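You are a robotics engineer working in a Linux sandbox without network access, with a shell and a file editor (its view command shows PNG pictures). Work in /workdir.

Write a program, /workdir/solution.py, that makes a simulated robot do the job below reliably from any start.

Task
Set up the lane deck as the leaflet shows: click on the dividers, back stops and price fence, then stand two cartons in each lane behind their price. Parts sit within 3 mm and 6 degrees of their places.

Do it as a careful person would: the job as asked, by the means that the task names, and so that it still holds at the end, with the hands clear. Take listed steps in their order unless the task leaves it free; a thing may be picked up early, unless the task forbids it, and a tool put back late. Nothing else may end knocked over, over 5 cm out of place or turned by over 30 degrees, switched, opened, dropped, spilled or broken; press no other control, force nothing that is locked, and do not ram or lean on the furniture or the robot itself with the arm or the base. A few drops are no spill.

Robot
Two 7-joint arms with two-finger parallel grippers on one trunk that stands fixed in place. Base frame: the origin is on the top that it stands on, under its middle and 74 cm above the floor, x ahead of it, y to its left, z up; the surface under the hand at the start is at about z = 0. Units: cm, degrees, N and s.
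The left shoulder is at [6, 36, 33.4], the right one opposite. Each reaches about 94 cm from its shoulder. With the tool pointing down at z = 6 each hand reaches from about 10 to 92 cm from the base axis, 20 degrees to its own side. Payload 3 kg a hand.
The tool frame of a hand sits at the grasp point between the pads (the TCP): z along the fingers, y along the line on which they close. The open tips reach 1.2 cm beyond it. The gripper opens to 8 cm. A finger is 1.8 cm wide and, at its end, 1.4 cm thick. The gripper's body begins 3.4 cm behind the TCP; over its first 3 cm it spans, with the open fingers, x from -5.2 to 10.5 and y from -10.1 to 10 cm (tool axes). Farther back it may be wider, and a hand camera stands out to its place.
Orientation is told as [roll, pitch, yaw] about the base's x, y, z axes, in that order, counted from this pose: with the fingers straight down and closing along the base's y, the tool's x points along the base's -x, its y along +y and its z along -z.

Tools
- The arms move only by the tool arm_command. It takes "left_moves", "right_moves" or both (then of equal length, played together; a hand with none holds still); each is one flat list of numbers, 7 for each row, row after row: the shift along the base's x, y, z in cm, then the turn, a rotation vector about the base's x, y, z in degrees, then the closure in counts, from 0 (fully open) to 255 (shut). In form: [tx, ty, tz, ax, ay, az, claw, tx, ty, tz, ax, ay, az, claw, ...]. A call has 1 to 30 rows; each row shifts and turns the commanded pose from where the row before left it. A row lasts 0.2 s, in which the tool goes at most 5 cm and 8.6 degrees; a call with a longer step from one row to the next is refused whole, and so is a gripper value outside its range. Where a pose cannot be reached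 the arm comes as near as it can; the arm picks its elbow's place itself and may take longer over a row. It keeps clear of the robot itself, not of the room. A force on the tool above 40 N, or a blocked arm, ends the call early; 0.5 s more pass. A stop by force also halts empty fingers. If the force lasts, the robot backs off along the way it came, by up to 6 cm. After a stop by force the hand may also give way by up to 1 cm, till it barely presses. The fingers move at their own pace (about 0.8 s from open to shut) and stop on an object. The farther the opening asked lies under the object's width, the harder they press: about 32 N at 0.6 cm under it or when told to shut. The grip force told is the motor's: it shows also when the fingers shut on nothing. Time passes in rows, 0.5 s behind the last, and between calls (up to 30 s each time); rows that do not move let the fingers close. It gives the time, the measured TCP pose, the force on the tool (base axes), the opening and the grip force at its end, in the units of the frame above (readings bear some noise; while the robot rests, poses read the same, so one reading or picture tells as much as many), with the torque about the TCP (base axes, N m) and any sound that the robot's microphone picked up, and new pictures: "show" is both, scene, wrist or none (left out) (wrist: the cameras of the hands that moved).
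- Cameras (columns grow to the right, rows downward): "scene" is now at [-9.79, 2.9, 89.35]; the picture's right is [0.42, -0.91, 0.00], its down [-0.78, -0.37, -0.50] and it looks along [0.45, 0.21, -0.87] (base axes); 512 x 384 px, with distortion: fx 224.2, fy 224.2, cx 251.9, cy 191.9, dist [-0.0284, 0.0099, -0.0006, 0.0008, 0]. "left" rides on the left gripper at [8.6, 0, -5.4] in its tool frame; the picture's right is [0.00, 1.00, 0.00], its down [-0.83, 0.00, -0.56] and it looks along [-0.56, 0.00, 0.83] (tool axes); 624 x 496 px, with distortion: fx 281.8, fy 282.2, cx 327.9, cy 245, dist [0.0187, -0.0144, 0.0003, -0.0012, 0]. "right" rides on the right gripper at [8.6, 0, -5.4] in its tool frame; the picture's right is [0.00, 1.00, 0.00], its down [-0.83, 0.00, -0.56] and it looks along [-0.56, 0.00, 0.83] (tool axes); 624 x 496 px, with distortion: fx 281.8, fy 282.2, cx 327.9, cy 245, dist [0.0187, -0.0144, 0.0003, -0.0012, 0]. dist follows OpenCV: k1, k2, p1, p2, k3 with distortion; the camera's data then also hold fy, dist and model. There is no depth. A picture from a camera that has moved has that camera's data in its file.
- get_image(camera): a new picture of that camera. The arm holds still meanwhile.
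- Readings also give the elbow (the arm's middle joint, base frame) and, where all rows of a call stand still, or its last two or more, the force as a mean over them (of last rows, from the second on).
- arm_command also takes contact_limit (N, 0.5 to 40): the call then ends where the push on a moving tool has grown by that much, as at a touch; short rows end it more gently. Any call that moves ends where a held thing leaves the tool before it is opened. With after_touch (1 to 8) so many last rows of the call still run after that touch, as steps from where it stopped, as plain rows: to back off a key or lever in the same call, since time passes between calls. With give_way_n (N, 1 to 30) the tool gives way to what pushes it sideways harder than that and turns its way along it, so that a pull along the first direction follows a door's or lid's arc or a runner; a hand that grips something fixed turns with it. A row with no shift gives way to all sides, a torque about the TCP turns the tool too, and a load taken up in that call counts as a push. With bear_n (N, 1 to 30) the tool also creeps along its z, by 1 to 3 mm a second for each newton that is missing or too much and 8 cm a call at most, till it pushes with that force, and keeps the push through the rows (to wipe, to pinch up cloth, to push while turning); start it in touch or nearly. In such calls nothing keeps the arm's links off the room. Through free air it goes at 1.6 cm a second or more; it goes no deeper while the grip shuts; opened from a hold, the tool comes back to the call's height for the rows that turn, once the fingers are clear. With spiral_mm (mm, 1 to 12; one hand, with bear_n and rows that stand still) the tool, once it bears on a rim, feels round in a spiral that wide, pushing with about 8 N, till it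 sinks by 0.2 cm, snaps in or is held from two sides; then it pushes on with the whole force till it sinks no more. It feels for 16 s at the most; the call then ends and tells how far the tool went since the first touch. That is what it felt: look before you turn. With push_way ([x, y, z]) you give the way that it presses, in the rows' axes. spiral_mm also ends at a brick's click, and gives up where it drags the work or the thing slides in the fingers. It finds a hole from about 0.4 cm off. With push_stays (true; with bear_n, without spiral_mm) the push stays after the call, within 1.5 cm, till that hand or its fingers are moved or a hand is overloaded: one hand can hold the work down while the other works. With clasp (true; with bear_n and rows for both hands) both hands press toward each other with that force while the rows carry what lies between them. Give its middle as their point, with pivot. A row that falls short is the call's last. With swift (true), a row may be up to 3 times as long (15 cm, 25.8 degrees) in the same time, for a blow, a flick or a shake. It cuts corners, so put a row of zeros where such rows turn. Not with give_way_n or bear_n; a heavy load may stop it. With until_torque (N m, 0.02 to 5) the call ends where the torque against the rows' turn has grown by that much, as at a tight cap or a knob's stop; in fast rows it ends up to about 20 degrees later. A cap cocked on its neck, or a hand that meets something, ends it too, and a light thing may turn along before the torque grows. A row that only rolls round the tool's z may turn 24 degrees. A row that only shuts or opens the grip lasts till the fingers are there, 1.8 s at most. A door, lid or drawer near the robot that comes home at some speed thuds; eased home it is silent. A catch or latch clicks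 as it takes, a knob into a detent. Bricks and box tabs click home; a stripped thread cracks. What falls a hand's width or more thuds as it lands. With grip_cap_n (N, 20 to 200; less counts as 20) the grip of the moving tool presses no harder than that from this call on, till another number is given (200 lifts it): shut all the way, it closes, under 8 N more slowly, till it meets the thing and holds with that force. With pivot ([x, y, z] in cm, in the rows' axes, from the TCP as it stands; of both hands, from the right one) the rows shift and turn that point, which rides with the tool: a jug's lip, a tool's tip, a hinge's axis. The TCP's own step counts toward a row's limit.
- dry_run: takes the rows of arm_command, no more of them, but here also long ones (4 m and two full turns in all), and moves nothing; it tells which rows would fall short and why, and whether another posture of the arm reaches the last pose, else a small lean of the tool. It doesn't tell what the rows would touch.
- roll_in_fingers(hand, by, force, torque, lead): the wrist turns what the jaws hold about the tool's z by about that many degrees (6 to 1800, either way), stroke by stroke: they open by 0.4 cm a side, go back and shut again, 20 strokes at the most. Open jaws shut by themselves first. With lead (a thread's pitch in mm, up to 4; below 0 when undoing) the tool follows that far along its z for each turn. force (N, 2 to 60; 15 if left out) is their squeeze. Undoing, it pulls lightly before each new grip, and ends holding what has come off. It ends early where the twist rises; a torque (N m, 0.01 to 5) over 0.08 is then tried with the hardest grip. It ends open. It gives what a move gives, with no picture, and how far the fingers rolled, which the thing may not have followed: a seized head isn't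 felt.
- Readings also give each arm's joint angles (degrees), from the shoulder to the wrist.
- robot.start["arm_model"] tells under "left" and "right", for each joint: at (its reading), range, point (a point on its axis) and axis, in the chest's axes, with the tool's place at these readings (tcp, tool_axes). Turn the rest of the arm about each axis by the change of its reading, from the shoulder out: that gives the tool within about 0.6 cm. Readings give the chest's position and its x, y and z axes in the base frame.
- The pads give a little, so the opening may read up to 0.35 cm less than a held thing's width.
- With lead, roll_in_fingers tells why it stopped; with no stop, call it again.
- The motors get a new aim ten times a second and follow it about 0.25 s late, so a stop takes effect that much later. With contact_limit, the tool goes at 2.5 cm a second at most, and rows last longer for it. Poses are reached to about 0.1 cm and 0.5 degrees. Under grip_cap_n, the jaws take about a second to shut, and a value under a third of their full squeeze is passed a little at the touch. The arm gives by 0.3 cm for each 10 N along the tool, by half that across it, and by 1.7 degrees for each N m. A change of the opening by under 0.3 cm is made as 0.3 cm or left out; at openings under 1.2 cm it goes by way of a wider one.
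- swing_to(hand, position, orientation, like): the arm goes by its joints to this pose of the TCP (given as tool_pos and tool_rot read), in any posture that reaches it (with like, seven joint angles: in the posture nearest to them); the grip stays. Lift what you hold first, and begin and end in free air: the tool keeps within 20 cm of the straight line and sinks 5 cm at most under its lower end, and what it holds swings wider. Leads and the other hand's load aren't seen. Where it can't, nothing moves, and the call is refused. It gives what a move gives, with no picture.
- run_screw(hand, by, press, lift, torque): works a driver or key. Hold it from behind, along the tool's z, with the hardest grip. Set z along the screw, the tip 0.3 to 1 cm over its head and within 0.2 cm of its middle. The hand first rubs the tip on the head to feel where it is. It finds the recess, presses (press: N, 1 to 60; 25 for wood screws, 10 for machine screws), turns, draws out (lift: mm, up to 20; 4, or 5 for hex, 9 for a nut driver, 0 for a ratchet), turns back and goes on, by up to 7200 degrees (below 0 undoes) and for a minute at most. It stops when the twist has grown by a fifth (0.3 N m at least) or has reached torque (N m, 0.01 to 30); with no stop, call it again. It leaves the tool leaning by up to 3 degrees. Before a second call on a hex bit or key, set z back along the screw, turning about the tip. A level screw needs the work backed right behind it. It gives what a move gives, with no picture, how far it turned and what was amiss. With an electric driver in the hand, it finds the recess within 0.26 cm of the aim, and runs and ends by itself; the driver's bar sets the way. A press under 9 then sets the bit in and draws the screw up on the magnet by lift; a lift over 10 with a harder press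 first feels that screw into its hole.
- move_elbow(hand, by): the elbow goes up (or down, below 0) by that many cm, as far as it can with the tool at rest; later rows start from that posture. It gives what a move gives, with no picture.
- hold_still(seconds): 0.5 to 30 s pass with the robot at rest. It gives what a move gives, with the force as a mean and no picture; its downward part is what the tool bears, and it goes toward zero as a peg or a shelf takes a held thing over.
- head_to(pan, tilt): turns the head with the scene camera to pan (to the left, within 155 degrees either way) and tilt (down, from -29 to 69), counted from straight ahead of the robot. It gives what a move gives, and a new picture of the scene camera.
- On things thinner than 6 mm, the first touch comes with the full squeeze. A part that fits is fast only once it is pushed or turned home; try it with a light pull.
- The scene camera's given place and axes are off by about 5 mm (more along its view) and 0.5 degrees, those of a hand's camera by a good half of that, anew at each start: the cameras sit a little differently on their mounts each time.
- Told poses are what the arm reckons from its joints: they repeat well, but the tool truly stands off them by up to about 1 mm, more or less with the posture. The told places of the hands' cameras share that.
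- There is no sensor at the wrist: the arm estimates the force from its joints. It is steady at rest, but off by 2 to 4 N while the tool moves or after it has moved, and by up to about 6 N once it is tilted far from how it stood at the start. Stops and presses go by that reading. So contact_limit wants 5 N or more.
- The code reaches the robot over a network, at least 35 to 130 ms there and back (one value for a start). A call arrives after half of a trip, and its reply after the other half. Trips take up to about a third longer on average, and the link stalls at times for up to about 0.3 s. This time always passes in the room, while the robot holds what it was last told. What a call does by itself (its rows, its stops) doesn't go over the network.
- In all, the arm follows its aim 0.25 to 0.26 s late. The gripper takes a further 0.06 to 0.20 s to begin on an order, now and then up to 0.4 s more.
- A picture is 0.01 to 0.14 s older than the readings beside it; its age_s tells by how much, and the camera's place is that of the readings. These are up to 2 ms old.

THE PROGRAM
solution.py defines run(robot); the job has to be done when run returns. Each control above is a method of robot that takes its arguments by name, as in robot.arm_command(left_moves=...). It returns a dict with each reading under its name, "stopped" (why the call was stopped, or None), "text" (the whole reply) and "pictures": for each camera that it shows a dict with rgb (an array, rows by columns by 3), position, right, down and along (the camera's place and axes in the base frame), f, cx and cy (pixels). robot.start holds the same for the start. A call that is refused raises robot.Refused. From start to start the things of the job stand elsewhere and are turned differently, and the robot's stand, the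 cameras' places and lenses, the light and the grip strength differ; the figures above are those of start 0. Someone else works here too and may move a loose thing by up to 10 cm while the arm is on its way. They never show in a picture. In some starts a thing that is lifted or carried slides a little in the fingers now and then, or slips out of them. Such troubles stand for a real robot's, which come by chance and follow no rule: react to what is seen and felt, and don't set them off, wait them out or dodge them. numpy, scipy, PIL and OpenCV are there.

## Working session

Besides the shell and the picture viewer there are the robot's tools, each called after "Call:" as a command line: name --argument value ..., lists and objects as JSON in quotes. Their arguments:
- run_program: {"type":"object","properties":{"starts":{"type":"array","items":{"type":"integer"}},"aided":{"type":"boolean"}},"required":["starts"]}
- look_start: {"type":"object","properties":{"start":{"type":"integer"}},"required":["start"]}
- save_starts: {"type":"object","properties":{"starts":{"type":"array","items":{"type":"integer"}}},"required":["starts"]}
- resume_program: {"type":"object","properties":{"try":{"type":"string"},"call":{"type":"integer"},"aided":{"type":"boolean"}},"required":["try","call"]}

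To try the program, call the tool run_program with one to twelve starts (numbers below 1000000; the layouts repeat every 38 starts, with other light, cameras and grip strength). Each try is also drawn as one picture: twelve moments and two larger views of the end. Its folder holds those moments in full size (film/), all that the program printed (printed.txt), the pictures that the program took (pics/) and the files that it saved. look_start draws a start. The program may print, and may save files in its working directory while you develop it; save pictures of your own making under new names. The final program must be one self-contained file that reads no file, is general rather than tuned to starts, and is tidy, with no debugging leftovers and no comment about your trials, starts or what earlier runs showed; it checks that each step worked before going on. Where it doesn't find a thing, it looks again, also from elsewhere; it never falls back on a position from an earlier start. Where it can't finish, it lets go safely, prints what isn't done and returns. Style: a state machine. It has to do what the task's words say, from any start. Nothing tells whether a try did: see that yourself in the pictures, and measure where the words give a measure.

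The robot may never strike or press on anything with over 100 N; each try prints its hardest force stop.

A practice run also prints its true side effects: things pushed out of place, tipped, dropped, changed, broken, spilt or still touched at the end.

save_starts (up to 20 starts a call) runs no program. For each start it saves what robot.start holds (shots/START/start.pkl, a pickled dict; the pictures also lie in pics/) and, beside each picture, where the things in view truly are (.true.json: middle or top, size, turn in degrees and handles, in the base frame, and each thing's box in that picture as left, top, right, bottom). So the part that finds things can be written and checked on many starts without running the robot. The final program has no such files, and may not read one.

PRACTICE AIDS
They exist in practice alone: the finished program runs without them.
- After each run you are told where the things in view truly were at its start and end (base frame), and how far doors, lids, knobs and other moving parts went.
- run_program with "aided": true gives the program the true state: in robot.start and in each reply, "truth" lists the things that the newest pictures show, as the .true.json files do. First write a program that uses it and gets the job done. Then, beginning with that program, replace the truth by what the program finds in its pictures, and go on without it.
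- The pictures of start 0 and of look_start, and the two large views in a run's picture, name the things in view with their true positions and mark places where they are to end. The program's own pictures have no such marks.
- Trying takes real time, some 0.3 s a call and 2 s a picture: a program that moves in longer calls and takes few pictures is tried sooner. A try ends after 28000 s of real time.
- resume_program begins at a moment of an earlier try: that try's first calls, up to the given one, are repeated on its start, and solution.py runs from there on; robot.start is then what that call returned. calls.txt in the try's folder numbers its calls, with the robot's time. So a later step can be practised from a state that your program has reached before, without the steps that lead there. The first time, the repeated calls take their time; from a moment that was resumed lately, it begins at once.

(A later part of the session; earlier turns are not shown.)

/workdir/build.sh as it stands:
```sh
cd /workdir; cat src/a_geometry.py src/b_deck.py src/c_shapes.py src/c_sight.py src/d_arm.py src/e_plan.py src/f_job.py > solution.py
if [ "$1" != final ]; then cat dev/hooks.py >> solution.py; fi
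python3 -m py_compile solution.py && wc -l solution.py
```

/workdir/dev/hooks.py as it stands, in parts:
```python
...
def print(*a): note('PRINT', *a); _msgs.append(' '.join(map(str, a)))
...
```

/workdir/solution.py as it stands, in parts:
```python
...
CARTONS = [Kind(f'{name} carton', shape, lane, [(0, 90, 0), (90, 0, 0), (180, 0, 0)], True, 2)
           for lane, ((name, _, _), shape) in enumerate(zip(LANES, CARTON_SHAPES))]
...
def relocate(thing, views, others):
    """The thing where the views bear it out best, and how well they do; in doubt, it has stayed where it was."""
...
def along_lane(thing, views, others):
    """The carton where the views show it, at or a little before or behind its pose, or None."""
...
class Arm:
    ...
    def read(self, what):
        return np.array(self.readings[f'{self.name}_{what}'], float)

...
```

```bash
cd /workdir; cmp solution.py bak/final_18.py && echo same; grep -n "score > 0.2" -B25 -A25 src/f_job.py
```

```text
same
78-        self.park(arm.partner)
79-        if arm.twisted:
80-            self.untwist(arm)
81-
82-    def look(self, arm, x, y, distance, pitch=20, yaw=0):
83-        """A view of a spot given in the deck's frame, or None."""
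84-        self.make_ready(arm)
85-        for tool in self.room.sights(arm, moved(self.room.deck, (x, y, 1)), distance, pitch, yaw):
86-            if self.travel(arm, tool):
87-                return arm.picture(self.room.deck)
88-        return None
89-
90-    def nearer_arm(self, x, y):
91-        spot = moved(self.room.deck, (x, y, 0))
92-        return min(self.arms, key=lambda arm: np.linalg.norm(spot - arm.chain.shoulder) + 25 * arm.parked)
93-
94-    def update(self, views, low, high):
95-        """Brings the things between low and high up to date with the views, and looks there for those missing."""
96-        room = self.room
97-        for thing in list(room.things):
98-            near, others = best_views(thing, views), room.others(thing)
99-            score, shown = agreement(thing, near, others)
100-            spot = moved(inverse(room.deck), thing.middle)[:2]
101-            if shown < 0.7 or (spot < low).any() or (spot > high).any():
102-                continue
103:            if thing.place and thing.kind not in CARTONS and score > 0.2:
104-                continue
105-            seen = along_lane(thing, near, others) if thing.in_lane else None
106-            seen, score = (seen, 1.0) if seen else relocate(thing, near, others)
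107-            tolerance = CLOSE_ENOUGH if thing.in_lane else (0.35, 5)
108:            if thing.place and score > 0.2 and seen.is_at(thing.place.frame, *tolerance):
109-                thing.frame = seen.frame if thing.in_lane else thing.frame
110-                continue
111-            if thing.place:
112-                self.setback(f'the {thing.place.name} is off its place', None)
113-            thing.frame, thing.place = seen.frame, None
114-            if score < 0.55:
115-                room.things.remove(thing)
116-        if self.missing():
117-            volume = Volume(views, room.deck, low, high, room.others())
118-            for kind, count in self.missing().items():
119-                likely = [place.frame for step in self.steps for place in self.open_places(step) if place.kind is kind]
120-                room.things += Search(kind, volume, views, room.others()).find(count, likely)
121-        for place in self.open_places(self.current_step() or []):
122-            for thing in room.things:
123-                if place.just_missed_by(thing) and thing.is_at(place.frame, *CLOSE_ENOUGH):
124-                    thing.place = place
125-
126-    def current_step(self):
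127-        return next((step for step in self.steps if self.open_places(step)), None)
128-
129-    def next_place(self):
130-        places = self.open_places(self.current_step())
131-        return max(places, key=lambda place: any(map(place.just_missed_by, self.room.things)))
132-
133-    def missing(self):
```

```bash
cd /workdir; grep -n "doubted" src/*.py; sed -n 133,260p src/f_job.py; grep -n "^def agreement" -A40 src/*.py | head -80
```

```text
src/f_job.py:21:        self.amiss_at, self.searched, self.inspected, self.doubted = None, [], [], []
src/f_job.py:248:        if self.doubted:
src/f_job.py:269:        self.doubted = [thing for thing in self.room.things if thing.place and thing.kind not in CARTONS
src/f_job.py:270:                        and (thing in self.doubted or pops and clearance([thing.boxes], pops, far=6)[0] < 6)]
src/f_job.py:271:        self.inspected = [thing for thing in self.inspected if not (pops and thing in self.doubted)]
src/f_job.py:277:        thing = self.doubted.pop()
    def missing(self):
        counts = {kind: kind.count - sum(thing.kind is kind for thing in self.room.things) for kind in KINDS}
        return {kind: count for kind, count in counts.items() if count}

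    def setback(self, text, state):
        print(text)
        self.setbacks += 1
        return state

    # ---- states: finding things

    def clear_view(self):
        for arm in self.arms:
            high = raised(arm.tool, max(0, 40 - arm.tool[2, 3]))
            across = arm.chain.sweep(high, arm.rest, arm.joints, arm.chain.solve([arm.rest])[0][0])
            arm.follow(line(arm.tool, high) + across)
            arm.tuck()
        return self.locate_deck

    def locate_deck(self):
        pan, tilt = self.robot.start['head pan, tilt']
        for turn, dip in ((0, 0), (15, -8), (-15, -8), (35, 0), (-35, 0)):
            deck = find_deck(View(self.robot.head_to(pan=pan + turn, tilt=tilt + dip)['pictures']['scene']))
            if deck is not None:
                self.room = Room(self.arms, deck)
                return self.calibrate_cameras
        return self.setback('the deck was not found', None)

    def calibrate_cameras(self):
        """Looks at the studs from several sides with each hand, and on the way at that hand's side of the table."""
        studs, self.views = [], []
        for arm in self.arms[::-1]:
            arm.mount, arm.table = np.eye(4), None
            close = [self.look(arm, -1, y, distance + 3 * self.setbacks, pitch, yaw)
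                     for y, distance, pitch, yaw in ((0, 34, 25, 0), (6, 27, 15, -60), (-6, 27, 15, 60), (0, 25, 5, 0))]
            studs.insert(0, list(filter(None, close)))
            self.views.insert(0, studs[0] + self.survey(arm))
        result = calibrate(studs, self.room.deck)
        if result is None:
            return self.setback('the studs were not made out', self.locate_deck if self.setbacks < 2 else None)
        self.room.deck, mounts = result
        self.steps = leaflet_steps(self.room.deck)
        for arm, mount, views in zip(self.arms, mounts, self.views):
            for view in views:
                view.frame = view.told @ mount
            arm.mount, arm.table = mount, table_colour(views, self.room.deck)
            for view in views:
                classify(view, arm.table, self.room.deck)
        self.views = sum(self.views, [])
        return self.take_stock

    def survey(self, arm):
        spots = [(10, 0, 10), (14, 18, 10), (14, 40, 15), (-5, 46, 30), (-8, 30, 35), (-5, 16, 30)]
        return list(filter(None, [self.look(arm, x, y * arm.side, 38, pitch) for x, y, pitch in spots]))

    def take_stock(self):
        """Finds the leaflet, the parts and the clutter; with no leaflet seen, the hands stay off the table's back."""
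        room, leaflet = self.room, find_leaflet(self.views, self.room.deck)
        room.fixtures = [] if leaflet is None else [Thing(LEAFLET, leaflet)]
        self.update(self.views, *WHOLE_TABLE)
        room.clutter, self.views = find_clutter(self.views, room.deck, room.others()), []
        room.clutter += [] if room.fixtures else [room.deck @ BACK_BOX]
        return self.search_table if self.missing() else self.choose

    def search_near(self):
        """Looks from all sides at the spot at which something went amiss; what was seen only faintly is sought anew."""
        x, y, _ = moved(inverse(self.room.deck), self.amiss_at)
        arm = self.nearer_arm(x, y)
        sides = (34, 30, 0), (28, -5, 90), (28, -5, 10), (28, -5, -70), (28, -5, -150)
        views = list(filter(None, [self.look(arm, min(x, 20), y, distance, pitch, yaw * arm.side)
                                   for distance, pitch, yaw in sides]))
        self.room.things = [thing for thing in self.room.things
                            if thing.sure or np.linalg.norm(thing.middle - self.amiss_at) > 14]
        self.update(views, np.maximum((x - 20, y - 20), WHOLE_TABLE[0]), np.minimum((x + 20, y + 20), WHOLE_TABLE[1]))
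        self.searched.append(self.amiss_at)
        self.room.unseen, self.amiss_at = [], None
        return self.search_table if self.missing() else self.choose

    def search_table(self):
        """Looks over the whole table; a part that seems to have fallen is then looked at from close by."""
        self.update([view for arm in self.arms for view in self.survey(arm)], *WHOLE_TABLE)
        for kind, count in self.missing().items():
            self.setback(f'{count} {kind.name} not found', None)
        for thing in self.room.things:
            if not thing.upright and all(np.linalg.norm(thing.middle - spot) > 14 for spot in self.searched):
                self.amiss_at = thing.middle
        return self.choose

    def lose(self, text, thing):
        self.amiss_at = thing.middle
        self.room.things.remove(thing)
        self.room.unseen = [shift(*thing.middle[:2]) @ box(-12, 12, -12, 12, 0, 10)]
        return self.setback(f'{thing.kind.name}: {text}', self.search_near)

    def inspect(self):
        """Looks at the deck to see that all that was put there sits at its place."""
        arm = self.nearer_arm(0, 0)
        views = list(filter(None, [self.look(arm, -2, y, 30, pitch) for y, pitch in ((9, 25), (0, 5), (-9, 25))]))
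        self.update(views, (-25, -32), (22, 32))
        self.inspected = [thing for thing in self.room.things if thing.place]
        return self.search_table if self.missing() else self.choose

    # ---- states: moving a part

    def choose(self):
        """Picks the next move; what has been set is inspected before each new step and at the end."""
        self.note_doubts()
        if any(arm.waiting for arm in self.arms):
            self.park_both()
        self.move, step = None, self.current_step()
        unchecked = any(thing.place and thing not in self.inspected for thing in self.room.things)
        if self.setbacks >= MOST_SETBACKS or self.moves_begun >= MOST_MOVES:
            return None
        if self.amiss_at is not None:
            return self.search_near
        if self.doubted:
            return self.inspect if unchecked else self.secure
        if step is None or unchecked and step == self.open_places(step):
            return self.inspect if unchecked else None
        self.move = next(filter(self.feasible, self.room.options(self.next_place(), self.can_end)), None)
        self.moves_begun += 1
        return self.nudge if isinstance(self.move, Nudge) else self.approach if self.move else self.dead_end

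    def dead_end(self):
        """Looks round again when no move helps; a carton that is all but at its place is left there."""
        place = self.next_place()
        for thing in self.room.things:
            if place.just_missed_by(thing):
src/c_sight.py:254:def agreement(thing, views, others):
src/c_sight.py-255-    """How well the views bear the thing out (1 at best), and how much of it they show (1: a whole view)."""
src/c_sight.py-256-    kind, total, shown = thing.kind, 0.0, 0.0
src/c_sight.py-257-    points, normals = moved(thing.frame, kind.shape.faces[:, 0]), kind.shape.faces[:, 1] @ thing.frame[:3, :3].T
src/c_sight.py-258-    for view in views:
src/c_sight.py-259-        area = (unit(view.eye - points) * normals).sum(1)
src/c_sight.py-260-        seen = area > 0
src/c_sight.py-261-        seen[seen] = in_sight(view, points[seen], [thing, *others])
src/c_sight.py-262-        if seen.sum() < 10:
src/c_sight.py-263-            continue
src/c_sight.py-264-        classes = view.colours(view.project(points[seen]))
src/c_sight.py-265-        colour = classes[np.arange(len(classes)), kind.paint[seen]]
src/c_sight.py-266-        colour = colour + classes[:, PALE] * (0 if kind.colour in (PALE, DARK) else 0.6)
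src/c_sight.py-267-        inside = np.average(np.minimum(colour, 1) - classes[:, GROUND], weights=area[seen])
src/c_sight.py-268-        rim, outward, outline = visible_edges(thing, view, others)
src/c_sight.py-269-        pixels, outward = view.project(rim[outline]), 2 * outward[outline]
src/c_sight.py-270-        drop = (view.colours(pixels - outward) - view.colours(pixels + outward)) @ kind.own
src/c_sight.py-271-        share = area[seen].sum() / area[area > 0].sum()
src/c_sight.py-272-        total += share * (inside + (ramp(drop, 0.1, 0.5).mean() if len(drop) else 0)) / 2
src/c_sight.py-273-        shown += share
src/c_sight.py-274-    return total / max(shown, 1e-6), shown
src/c_sight.py-275-
src/c_sight.py-276-
src/c_sight.py-277-def edges_met(thing, views, others):
src/c_sight.py-278-    """The share of the thing's edges that lie on edges in the views."""
src/c_sight.py-279-    matches = [match_edges(thing, view, others, 0, True) for view in views]
src/c_sight.py-280-    return np.concatenate([[0], *(weights * np.exp(-offsets ** 2) for _, _, offsets, weights, _ in matches)]).mean()
src/c_sight.py-281-
src/c_sight.py-282-
src/c_sight.py-283-def likeness(thing, views, others):
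src/c_sight.py-284-    """How well the colours and the edges in the views suit the thing (2 at best)."""
src/c_sight.py-285-    return agreement(thing, views, others)[0] + edges_met(thing, views, others)
src/c_sight.py-286-
src/c_sight.py-287-
src/c_sight.py-288-def best_views(thing, views, count=5):
src/c_sight.py-289-    """The nearest views that have the thing in them."""
src/c_sight.py-290-    corners = moved(thing.frame, thing.kind.shape.corners)
src/c_sight.py-291-    worth = [sample(view.free, view.project(corners)).mean() ** 2 / np.linalg.norm(view.eye - thing.middle)
src/c_sight.py-292-             for view in views]
src/c_sight.py-293-    return [views[at] for at in np.argsort(worth)[::-1][:count] if worth[at] > 0]
src/c_sight.py-294-
```

```bash
cd /workdir; sed -n 260,300p src/f_job.py; grep -n "\.place = \|place = " src/f_job.py; grep -n "def press" -A60 src/f_job.py | head -130
```

```text
            if place.just_missed_by(thing):
                thing.place, place.frame = place, thing.frame
                return self.setback(f'the {place.name} may stand a little off: no room to grip it', self.choose)
        self.dead_ends += 1
        return self.setback(f'no way to set the {place.name}', self.search_table if self.dead_ends < 4 else None)

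    def note_doubts(self):
        """Doubts the clicked parts near which a hand moved while something was heard to pop off."""
        pops = [part for arm in self.arms for part in arm.pops]
        self.doubted = [thing for thing in self.room.things if thing.place and thing.kind not in CARTONS
                        and (thing in self.doubted or pops and clearance([thing.boxes], pops, far=6)[0] < 6)]
        self.inspected = [thing for thing in self.inspected if not (pops and thing in self.doubted)]
        for arm in self.arms:
            arm.pops = []

    def secure(self):
        """Presses a part that may have come loose down again, with shut fingers on its top edge."""
        thing = self.doubted.pop()
        for move in self.room.pressings(thing):
            self.make_ready(move.arm)
            if self.travel(move.arm, move.grip.backed(move.grasp), 0) and self.close_in(move):
                move.arm.last_sound = None
                move.arm.press()
                self.let_go(move)
                return self.setback(f'the {thing.place.name} was pressed again', self.choose)
        return self.setback(f'the {thing.place.name} may be loose', self.choose)

    def can_end(self, move):
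        self.make_ready(move.arm)
        return bool(self.way_to(move.arm, self.room.hover(move), move.grip.after, [move.goal @ move.hold] * 3))

    def feasible(self, move):
        onward = [move.end] if move.end is not None else self.room.way_on(move, move.grasp)
        if not onward:
            return False
        self.make_ready(move.arm)
        ending = onward[-1] if isinstance(move, Push) else move.goal @ move.hold
        then = [move.grasp] * 3 + onward + [ending] * 3
        return bool(self.way_to(move.arm, move.grip.backed(move.grasp), move.grip.before, then))

    def approach(self):
113:            thing.frame, thing.place = seen.frame, None
124:                    thing.place = place
258:        place = self.next_place()
543:        move.thing.frame, move.thing.place = move.goal, move.place
491:    def press_anew(self, move):
492-        """Lets the part settle on its studs, and presses it with a new grip."""
493-        arm = move.arm
494-        arm.move_fingers(move.grip.after)
495-        move.hold = move.grip.tool
496-        arm.go(raised(move.goal @ move.hold, 0.3), 0.3, contact_limit=8)
497-        arm.move_fingers(0)
498-        if self.holds(move) and arm.last_sound != 'snap':
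499-            arm.press()
500-
501-    def stand(self):
502-        """Lowers the part till it touches; if it lands on an edge in its lane, it is tried a little beside."""
503-        move, arm = self.move, self.move.arm
504-        height = arm.tool[2, 3] - move.target[2, 3]
505-        for ahead in (0, 0.15, -0.15) if move.place else (0,):
506-            target = shift(*ahead * self.room.deck[:3, 0]) @ move.target
507-            if all(arm.go(raised(target, over), 0.5, contact_limit=7) for over in (height, 1.2)):
508-                arm.go(raised(target, min(0, (move.goal @ move.grip.tool - target)[2, 3]) - 0.08), 0.3, contact_limit=7)
509-            if not self.holds(move):
510-                return self.dropped
511-            if arm.tool[2, 3] - target[2, 3] < (0.6 if move.place else 2.0):
512-                return self.release
513-            arm.go(raised(target, height), 1.0)
514-        self.amiss_at = move.goal[:3, 3]
515-        return self.setback(f'the {move.thing.kind.name} met something', self.reroute)
516-
517-    def reroute(self):
518-        """Finds another end for the move of the part in the hand."""
519-        move = self.move
520-        if not self.holds(move):
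521-            return self.dropped
522-        move.thing.frame = move.held
523-        for other in self.room.onward(move) if move.tries < 5 else ():
524-            path = self.room.way_on(other, move.arm.tool, move.arm.joints)
525-            if path and move.arm.can_follow(path + [other.goal @ other.hold] * 3):
526-                other.tries, other.tool_at_lift = move.tries + 1, move.tool_at_lift
527-                self.move = other
528-                return self.carry
529-        return self.put_down
530-
531-    def put_down(self):
532-        """Lowers the part in the hand onto whatever is below it."""
533-        move, arm, obstacles = self.move, self.move.arm, self.room.obstacles(self.move.thing)
534-        move.thing.frame = move.held
535-        path = line(arm.tool, raised(arm.tool, -move.thing.lowest), 0.3)
536-        clear = itertools.takewhile(lambda tool: clearance([tool @ move.grip.hand_after], obstacles)[0] > 0.4, path)
537-        arm.follow(list(clear), contact_limit=7)
538-        self.let_go(move)
539-        return self.lose('it was put down where it hung', move.thing)
540-
541-    def release(self):
542-        move = self.move
543-        move.thing.frame, move.thing.place = move.goal, move.place
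544-        self.room.used_spots.append(move.goal[:3, 3])
545-        self.inspected = [thing for thing in self.inspected if thing is not move.thing]
546-        self.let_go(move)
547-        return self.choose if move.thing.upright else self.lose('it was laid down', move.thing)
548-
549-    def recover(self):
550-        """Starts afresh after a step that failed, with the hands empty."""
551-        for arm in self.arms:
```

```bash
cd /workdir; sed -n 440,500p src/f_job.py; grep -n "^[A-Z_]* = " src/f_job.py src/a_*.py | head -40
```

```text
        self.move = taken if taken and given.arm.claw < 255 else given
        given.arm.waiting = False
        self.park(self.move.arm.partner)
        if not self.holds(self.move):
            return self.dropped
        if self.move is given:
            self.room.failed_grasps += [(taken.arm, taken.grasp)] if taken else []
            return self.setback(f'{given.thing.kind.name}: the other hand did not get it', self.reroute)
        taken.hold, taken.tool_at_lift = inverse(given.thing.frame) @ taken.arm.tool, taken.arm.tool
        return self.reroute

    def reach_for(self, given):
        """Brings the free hand before the part in the other one; gives its move, or None."""
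        room, giver, arm, thing = self.room, given.arm, given.arm.partner, given.thing
        for _ in range(3):
            thing.frame = expected = given.held
            move = next((move for move in room.receptions(given)
                         if self.way_to(arm, move.grip.backed(move.grasp), move.grip.before, [move.grasp] * 3)), None)
            if move is None or not self.travel(arm, move.grip.backed(move.grasp), move.grip.before):
                break
            views, others = self.views + [arm.picture(room.deck)], room.others(thing) + [giver.hand_as_thing()]
            thing.frame = (in_hand(thing, views, others, giver.tool, given.tool_at_lift) or thing).frame
            given.hold = inverse(thing.frame) @ giver.tool
            if thing.is_at(expected, 0.6, 6):
                return move
        return None

    def click(self):
        move, arm = self.move, self.move.arm
        arm.last_sound = None

        def height():
            return arm.tool[2, 3] - move.target[2, 3]

        if arm.go(raised(move.target, STUD_HEIGHT + 0.3), 0.5, contact_limit=8):
            arm.send(line(arm.aim, raised(move.target, 0.3), 0.2))
        if arm.last_sound != 'snap' and height() < 0.48:
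            arm.press()
        elif arm.last_sound != 'snap' and height() < 1.8:
            arm.feel_round()
        if arm.last_sound != 'snap' and height() < 0.6 and self.holds(move):
            self.press_anew(move)
        if arm.last_sound == 'snap':
            return self.release
        if not self.holds(move):
            return self.dropped
        arm.go(self.room.hover(move), 0.5)
        move.tries += 1
        self.amiss_at = move.goal[:3, 3] if move.tries > 1 else None
        return self.setback(f'the {move.place.name} did not click', self.aim if move.tries < 2 else self.reroute)

    def press_anew(self, move):
        """Lets the part settle on its studs, and presses it with a new grip."""
        arm = move.arm
        arm.move_fingers(move.grip.after)
        move.hold = move.grip.tool
        arm.go(raised(move.goal @ move.hold, 0.3), 0.3, contact_limit=8)
        arm.move_fingers(0)
        if self.holds(move) and arm.last_sound != 'snap':
            arm.press()

src/f_job.py:6:CLOSE_ENOUGH = 0.25, 4.5
src/f_job.py:8:WHOLE_TABLE = (-26, -52), (36, 48)
src/a_geometry.py:76:CUBE = np.array(list(itertools.product((-1.0, 1.0), repeat=3)))
```

```bash
cd /workdir; python3 - <<'EOF'
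p='src/f_job.py'
s=open(p).read()
old="""            if thing.place and thing.kind not in CARTONS and score > 0.2:
                continue
            seen = along_lane(thing, near, others) if thing.in_lane else None
            seen, score = (seen, 1.0) if seen else relocate(thing, near, others)
"""
new="""            clicked = thing.place and thing.kind not in CARTONS
            if clicked and score > 0.2:
                continue
            faint_but_fast = clicked and score > -0.15 and thing not in self.doubted
            seen = along_lane(thing, near, others) if thing.in_lane else None
            seen, score = (seen, 1.0) if seen else relocate(thing, near, others)
            if faint_but_fast and score < 0.55:
                continue
"""
assert s.count(old)==1
open(p,'w').write(s.replace(old,new))
EOF
sh build.sh final; awk 'length>120' solution.py; diff bak/final_18.py solution.py; python3 -c "import ast;ast.parse(open('solution.py').read());print('ok')"; mkdir -p bak/src_19; cp src/*.py bak/src_19/; cp solution.py bak/final_19.py
```

```text
2349 solution.py
1874c1874,1875
<             if thing.place and thing.kind not in CARTONS and score > 0.2:
---
>             clicked = thing.place and thing.kind not in CARTONS
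>             if clicked and score > 0.2:
1875a1877
>             faint_but_fast = clicked and score > -0.15 and thing not in self.doubted
1877a1880,1881
>             if faint_but_fast and score < 0.55:
>                 continue
ok
```

Call:
run_program --starts '[1039,1045,1046,1047,1048,1049]'

```text
start 1039: the program ran to its end; ended at 1269 s after 778 calls; force stops 0; side effects: none; picture: runs/050_start1039/film.png
truly, at the start (base frame, cm): rose soap carton middle [43.9, -5.0, 4.3], turned -93.0 degrees; rose soap carton middle [37.1, -19.4, 4.3], turned -88.0 degrees; air freshener carton middle [19.8, 6.7, 3.9], turned -100.0 degrees; air freshener carton middle [25.7, -18.0, 3.9], turned -99.0 degrees; flush block carton middle [59.2, 0.1, 3.5], turned -116.0 degrees; flush block carton middle [50.4, -12.0, 3.5], turned -91.0 degrees; moth ball carton middle [45.8, 4.5, 3.7], turned -77.0 degrees; moth ball carton middle [33.9, -9.6, 3.7], turned 17.0 degrees; lane divider middle [20.0, 61.3, 2.0], turned -101.0 degrees; lane divider middle [32.1, 56.0, 2.0], turned -92.0 degrees; lane divider middle [30.6, 52.0, 2.0], turned -89.0 degrees; lane divider middle [25.5, 47.3, 2.0], turned -92.0 degrees; lane divider middle [32.4, 42.9, 2.0], turned -85.0 degrees; back stop middle [41.3, 61.9, 2.8], turned -112.0 degrees; back stop middle [44.3, 46.6, 2.8], turned -115.0 degrees; back stop middle [49.8, 55.1, 2.8], turned -79.0 degrees
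truly, at the end (base frame, cm): rose soap carton middle [48.6, 20.9, 4.3], turned 90.0 degrees; rose soap carton middle [37.1, -19.4, 4.3], turned -88.0 degrees; air freshener carton middle [31.9, 24.9, 5.3], turned -90.0 degrees; air freshener carton middle [25.7, -18.0, 3.9], turned -99.0 degrees; flush block carton middle [47.3, 6.0, 3.5], turned 45.0 degrees; flush block carton middle [32.5, 17.2, 4.9], turned -90.0 degrees; moth ball carton middle [31.5, 9.5, 5.1], turned -90.0 degrees; moth ball carton middle [33.9, -9.6, 3.7], turned 17.0 degrees; lane divider middle [33.4, 13.3, 3.4], turned -90.0 degrees; lane divider middle [33.4, 36.4, 3.4], turned -90.0 degrees; lane divider middle [33.4, 28.7, 3.4], turned -90.0 degrees; lane divider middle [33.4, 21.0, 3.4], turned -90.0 degrees; lane divider middle [33.4, 5.6, 3.4], turned -90.0 degrees; back stop middle [35.1, 24.8, 4.2], turned -90.0 degrees; back stop middle [34.7, 9.5, 4.2], turned -90.0 degrees; back stop middle [34.3, 32.6, 4.2], turned -90.0 degrees
divider: it slipped from the fingers
back stop: it slipped from the fingers
flush block carton: it slipped from the fingers
flush block carton: it slipped from the fingers
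flush block carton: it is not where it was seen
the divider 4 is off its place
the rear rose soap carton is off its place
1 divider not found
no way to set the divider 4
1 divider not found
no way to set the divider 4
1 divider not found
no way to set the divider 4
1 divider not found
no way to set the divider 4
not done: divider 4, rear rose soap carton, front flush block carton, front moth ball carton, front air freshener carton, front rose soap carton

start 1045: the program ran to its end; ended at 689 s after 438 calls; force stops 0; side effects: none; picture: runs/050_start1045/film.png
truly, at the start (base frame, cm): rose soap carton middle [43.8, -12.5, 4.3], turned -82.0 degrees; rose soap carton middle [41.5, -22.5, 4.3], turned -132.0 degrees; air freshener carton middle [13.9, -4.0, 3.9], turned -106.0 degrees; air freshener carton middle [26.2, -21.7, 3.9], turned -66.0 degrees; flush block carton middle [52.3, -11.3, 3.5], turned -116.0 degrees; flush block carton middle [53.5, -26.3, 3.5], turned -62.0 degrees; moth ball carton middle [34.8, -12.2, 3.7], turned -74.0 degrees; moth ball carton middle [32.5, -23.4, 3.7], turned -99.0 degrees; lane divider middle [25.6, 52.9, 2.0], turned -63.0 degrees; lane divider middle [31.1, 46.5, 2.0], turned -87.0 degrees; lane divider middle [29.7, 42.0, 2.0], turned -93.0 degrees; lane divider middle [33.3, 37.2, 2.0], turned -81.0 degrees; lane divider middle [25.8, 32.4, 2.0], turned -84.0 degrees; back stop middle [43.0, 50.8, 2.8], turned -96.0 degrees; back stop middle [45.0, 28.1, 2.8], turned -104.0 degrees; back stop middle [62.7, 42.8, 2.8], turned -87.0 degrees
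truly, at the end (base frame, cm): rose soap carton middle [31.3, 22.6, 5.7], turned -90.0 degrees; rose soap carton middle [28.2, 22.5, 5.7], turned -90.0 degrees; air freshener carton middle [28.4, 14.8, 5.3], turned -89.0 degrees; air freshener carton middle [31.9, 14.8, 5.3], turned -90.0 degrees; flush block carton middle [32.5, 7.1, 4.9], turned -90.0 degrees; flush block carton middle [28.6, 7.2, 4.9], turned -90.0 degrees; moth ball carton middle [31.6, -0.5, 5.1], turned -90.0 degrees; moth ball carton middle [28.3, -0.6, 5.1], turned -89.0 degrees; lane divider middle [33.4, 26.4, 3.4], turned -90.0 degrees; lane divider middle [33.4, 3.3, 3.4], turned -90.0 degrees; lane divider middle [33.4, 11.0, 3.4], turned -90.0 degrees; lane divider middle [33.4, -4.4, 3.4], turned -90.0 degrees; lane divider middle [33.4, 18.7, 3.4], turned -90.0 degrees; back stop middle [35.1, 14.9, 4.2], turned -90.0 degrees; back stop middle [34.7, -0.5, 4.2], turned -90.0 degrees; back stop middle [34.3, 22.6, 4.2], turned -90.0 degrees
the lane deck is set up

start 1046: the program ran to its end; ended at 798 s after 480 calls; force stops 0; side effects: none; picture: runs/050_start1046/film.png
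truly, at the start (base frame, cm): rose soap carton middle [43.6, -24.0, 4.3], turned -62.0 degrees; rose soap carton middle [35.0, -34.6, 4.3], turned -173.0 degrees; air freshener carton middle [24.7, -23.3, 3.9], turned -112.0 degrees; air freshener carton middle [25.1, -35.8, 3.9], turned -79.0 degrees; flush block carton middle [51.2, -25.1, 3.5], turned -85.0 degrees; flush block carton middle [51.8, -36.0, 3.5], turned -50.0 degrees; moth ball carton middle [31.7, -24.5, 3.7], turned -96.0 degrees; moth ball carton middle [37.2, -28.5, 3.7], turned -89.0 degrees; lane divider middle [33.8, 43.9, 2.0], turned -80.0 degrees; lane divider middle [30.0, 37.8, 2.0], turned -94.0 degrees; lane divider middle [32.5, 32.2, 2.0], turned -100.0 degrees; lane divider middle [30.6, 26.9, 2.0], turned -89.0 degrees; lane divider middle [34.8, 23.2, 2.0], turned -87.0 degrees; back stop middle [45.7, 37.7, 2.8], turned -85.0 degrees; back stop middle [43.7, 31.7, 2.8], turned -88.0 degrees; back stop middle [53.5, 39.7, 2.8], turned -62.0 degrees
truly, at the end (base frame, cm): rose soap carton middle [31.2, 12.6, 5.7], turned -90.0 degrees; rose soap carton middle [28.3, 12.5, 5.7], turned 90.0 degrees; air freshener carton middle [32.0, 4.9, 5.3], turned -90.0 degrees; air freshener carton middle [28.5, 4.8, 5.3], turned -90.0 degrees; flush block carton middle [32.5, -2.9, 4.9], turned -90.0 degrees; flush block carton middle [28.6, -2.9, 4.9], turned -90.0 degrees; moth ball carton middle [31.6, -10.5, 5.1], turned -90.0 degrees; moth ball carton middle [28.3, -10.6, 5.1], turned -90.0 degrees; lane divider middle [33.4, 8.7, 3.4], turned -90.0 degrees; lane divider middle [33.4, 16.4, 3.4], turned -90.0 degrees; lane divider middle [33.4, 1.0, 3.4], turned -90.0 degrees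; lane divider middle [33.4, -6.7, 3.4], turned -90.0 degrees; lane divider middle [33.4, -14.4, 3.4], turned -90.0 degrees; back stop middle [35.9, -2.8, 4.2], turned -90.0 degrees; back stop middle [34.7, -10.5, 4.2], turned -90.0 degrees; back stop middle [35.1, 4.9, 4.2], turned -90.0 degrees
air freshener carton: it slipped from the fingers
the lane deck is set up

start 1047: the program ran to its end; ended at 754 s after 491 calls; force stops 0; side effects: none; picture: runs/050_start1047/film.png
truly, at the start (base frame, cm): rose soap carton middle [39.0, -14.4, 4.3], turned -103.0 degrees; rose soap carton middle [38.3, -27.4, 4.3], turned -101.0 degrees; air freshener carton middle [10.6, -6.8, 3.9], turned -90.0 degrees; air freshener carton middle [15.2, -22.8, 3.9], turned -115.0 degrees; flush block carton middle [47.7, -19.2, 3.5], turned -105.0 degrees; flush block carton middle [56.3, -16.7, 3.5], turned -122.0 degrees; moth ball carton middle [29.7, -21.7, 3.7], turned -102.0 degrees; moth ball carton middle [29.6, -33.2, 3.7], turned -124.0 degrees; lane divider middle [25.2, 46.9, 2.0], turned -77.0 degrees; lane divider middle [24.2, 41.2, 2.0], turned -97.0 degrees; lane divider middle [26.5, 37.1, 2.0], turned -88.0 degrees; lane divider middle [27.0, 31.4, 2.0], turned -90.0 degrees; lane divider middle [26.5, 27.7, 2.0], turned -92.0 degrees; back stop middle [36.6, 44.1, 2.8], turned -70.0 degrees; back stop middle [37.5, 35.7, 2.8], turned -70.0 degrees; back stop middle [43.2, 39.9, 2.8], turned -84.0 degrees
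truly, at the end (base frame, cm): rose soap carton middle [26.2, 17.5, 5.7], turned -90.0 degrees; rose soap carton middle [23.2, 17.7, 5.7], turned -90.0 degrees; air freshener carton middle [27.0, 9.8, 5.3], turned -90.0 degrees; air freshener carton middle [23.5, 9.8, 5.3], turned 90.0 degrees; flush block carton middle [27.5, 2.1, 4.9], turned -90.0 degrees; flush block carton middle [23.5, 2.3, 4.9], turned 90.0 degrees; moth ball carton middle [26.5, -5.6, 5.1], turned -90.0 degrees; moth ball carton middle [23.2, -5.5, 5.1], turned -90.0 degrees; lane divider middle [28.4, 6.0, 3.4], turned -90.0 degrees; lane divider middle [28.4, 21.4, 3.4], turned -90.0 degrees; lane divider middle [28.4, 13.7, 3.4], turned -90.0 degrees; lane divider middle [28.4, -1.7, 3.4], turned -90.0 degrees; lane divider middle [28.4, -9.4, 3.4], turned -90.0 degrees; back stop middle [30.1, 9.8, 4.2], turned -90.0 degrees; back stop middle [29.7, -5.6, 4.2], turned -90.0 degrees; back stop middle [30.9, 2.1, 4.2], turned -89.0 degrees
the lane deck is set up

start 1048: the program ran to its end; ended at 669 s after 425 calls; force stops 0; side effects: none; picture: runs/050_start1048/film.png
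truly, at the start (base frame, cm): rose soap carton middle [42.7, -14.9, 4.3], turned 169.0 degrees; rose soap carton middle [44.2, -21.7, 4.3], turned -99.0 degrees; air freshener carton middle [23.3, -14.7, 3.9], turned -121.0 degrees; air freshener carton middle [15.2, -23.6, 3.9], turned -66.0 degrees; flush block carton middle [59.4, -10.0, 3.5], turned -63.0 degrees; flush block carton middle [59.3, -18.2, 3.5], turned -80.0 degrees; moth ball carton middle [31.7, -15.5, 3.7], turned -100.0 degrees; moth ball carton middle [34.5, -28.4, 3.7], turned -59.0 degrees; lane divider middle [23.1, 54.0, 2.0], turned -98.0 degrees; lane divider middle [33.5, 47.1, 2.0], turned -87.0 degrees; lane divider middle [29.5, 42.7, 2.0], turned -83.0 degrees; lane divider middle [30.0, 37.2, 2.0], turned -92.0 degrees; lane divider middle [31.5, 32.7, 2.0], turned -92.0 degrees; back stop middle [38.5, 52.3, 2.8], turned -105.0 degrees; back stop middle [44.8, 34.2, 2.8], turned -82.0 degrees; back stop middle [49.9, 46.1, 2.8], turned -72.0 degrees
truly, at the end (base frame, cm): rose soap carton middle [28.3, 22.5, 5.7], turned 90.0 degrees; rose soap carton middle [31.3, 22.6, 5.7], turned -90.0 degrees; air freshener carton middle [31.9, 15.0, 5.3], turned -90.0 degrees; air freshener carton middle [28.5, 14.8, 5.3], turned -90.0 degrees; flush block carton middle [32.5, 7.1, 4.9], turned -91.0 degrees; flush block carton middle [28.6, 7.2, 4.9], turned -90.0 degrees; moth ball carton middle [31.6, -0.5, 5.1], turned -90.0 degrees; moth ball carton middle [28.3, -0.6, 5.1], turned -90.0 degrees; lane divider middle [33.4, 26.4, 3.4], turned -91.0 degrees; lane divider middle [33.4, 18.7, 3.4], turned -90.0 degrees; lane divider middle [33.4, 11.0, 3.4], turned -90.0 degrees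; lane divider middle [33.4, 3.3, 3.4], turned -90.0 degrees; lane divider middle [33.4, -4.4, 3.4], turned -90.0 degrees; back stop middle [34.3, 22.6, 4.2], turned -91.0 degrees; back stop middle [34.7, -0.5, 4.2], turned -90.0 degrees; back stop middle [35.1, 14.9, 4.2], turned -90.0 degrees
the lane deck is set up

start 1049: the program ran to its end; ended at 797 s after 476 calls; force stops 0; side effects: none; picture: runs/050_start1049/film.png
truly, at the start (base frame, cm): rose soap carton middle [44.2, -12.3, 4.3], turned -82.0 degrees; rose soap carton middle [40.6, -28.0, 4.3], turned -109.0 degrees; air freshener carton middle [19.9, -11.2, 3.9], turned -111.0 degrees; air freshener carton middle [18.8, -21.3, 3.9], turned -60.0 degrees; flush block carton middle [50.8, -10.8, 3.5], turned -90.0 degrees; flush block carton middle [49.9, -25.2, 3.5], turned -80.0 degrees; moth ball carton middle [34.2, -13.6, 3.7], turned -88.0 degrees; moth ball carton middle [32.3, -21.2, 3.7], turned -78.0 degrees; lane divider middle [24.1, 53.5, 2.0], turned -96.0 degrees; lane divider middle [31.2, 42.0, 2.0], turned -94.0 degrees; lane divider middle [31.1, 37.9, 2.0], turned -96.0 degrees; lane divider middle [31.1, 32.6, 2.0], turned -89.0 degrees; back stop middle [35.5, 50.6, 2.8], turned -65.0 degrees; back stop middle [42.2, 38.5, 2.8], turned -106.0 degrees; back stop middle [56.1, 39.3, 2.8], turned -102.0 degrees; back stop middle [51.0, 37.9, 2.8], turned -86.0 degrees
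truly, at the end (base frame, cm): rose soap carton middle [31.3, 22.6, 5.7], turned -90.0 degrees; rose soap carton middle [28.1, 22.6, 5.7], turned -90.0 degrees; air freshener carton middle [31.9, 14.9, 5.3], turned -91.0 degrees; air freshener carton middle [28.4, 14.9, 5.3], turned -90.0 degrees; flush block carton middle [32.5, 7.1, 4.9], turned -90.0 degrees; flush block carton middle [28.6, 7.3, 4.9], turned -90.0 degrees; moth ball carton middle [31.7, -0.6, 5.1], turned -90.0 degrees; moth ball carton middle [28.3, -0.4, 5.1], turned -90.0 degrees; lane divider middle [33.4, 11.0, 3.4], turned -90.0 degrees; lane divider middle [33.4, 26.4, 3.4], turned -90.0 degrees; lane divider middle [33.4, 18.7, 3.4], turned -90.0 degrees; lane divider middle [33.4, 3.3, 3.4], turned -90.0 degrees; lane divider middle [33.4, -4.4, 3.4], turned -90.0 degrees; back stop middle [34.3, 22.6, 4.2], turned -90.0 degrees; back stop middle [34.7, -0.5, 4.2], turned -90.0 degrees; back stop middle [35.1, 14.9, 4.2], turned -90.0 degrees
air freshener carton: it slipped from the fingers
the lane deck is set up
```

View /workdir/runs/050_start1039/film.png

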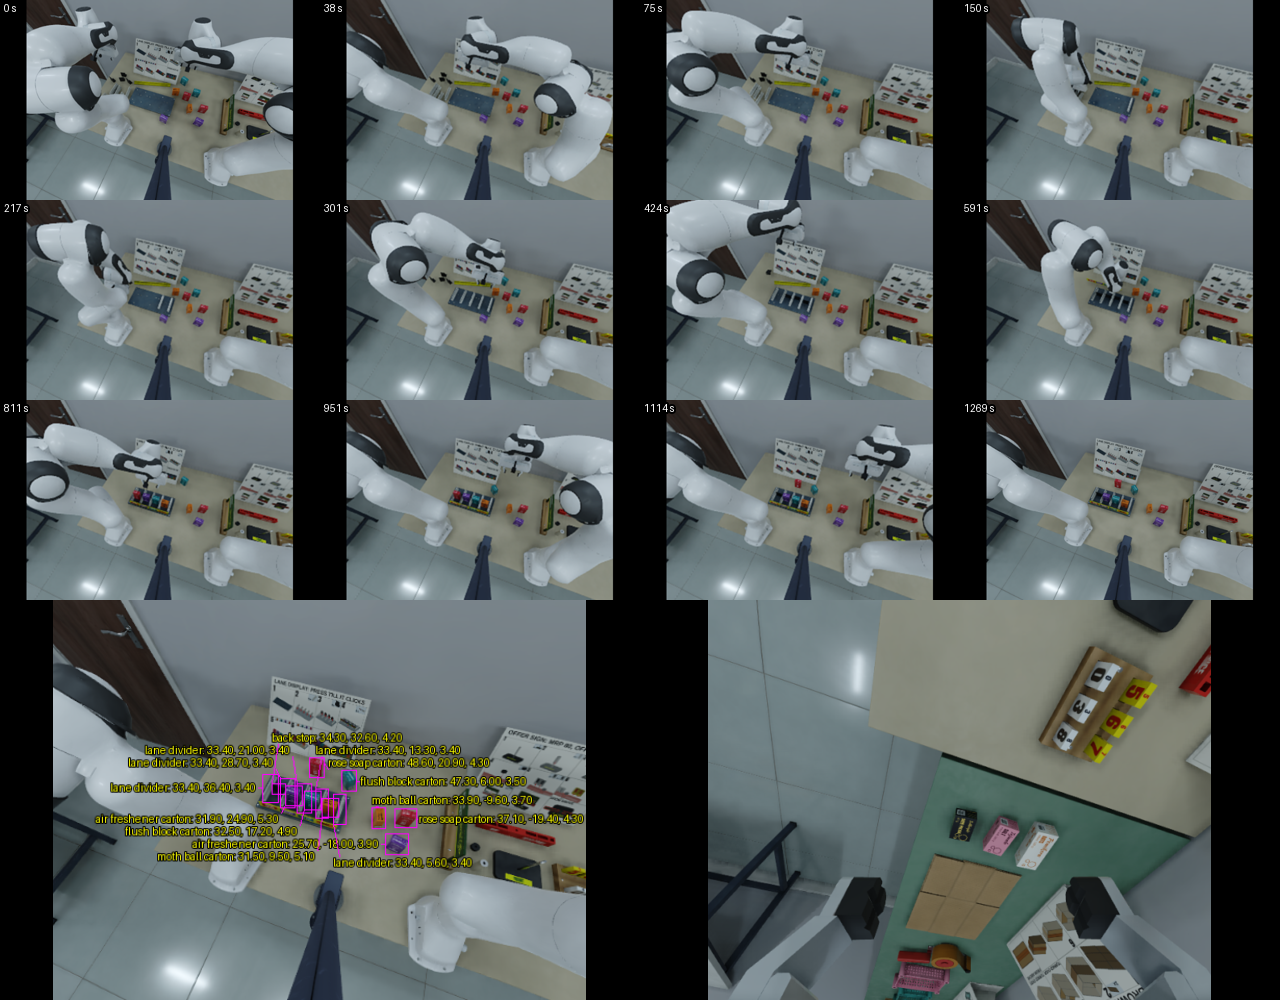

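```bash
cd /workdir; cmp solution.py bak/final_19.py && echo same
```

```text
same
```

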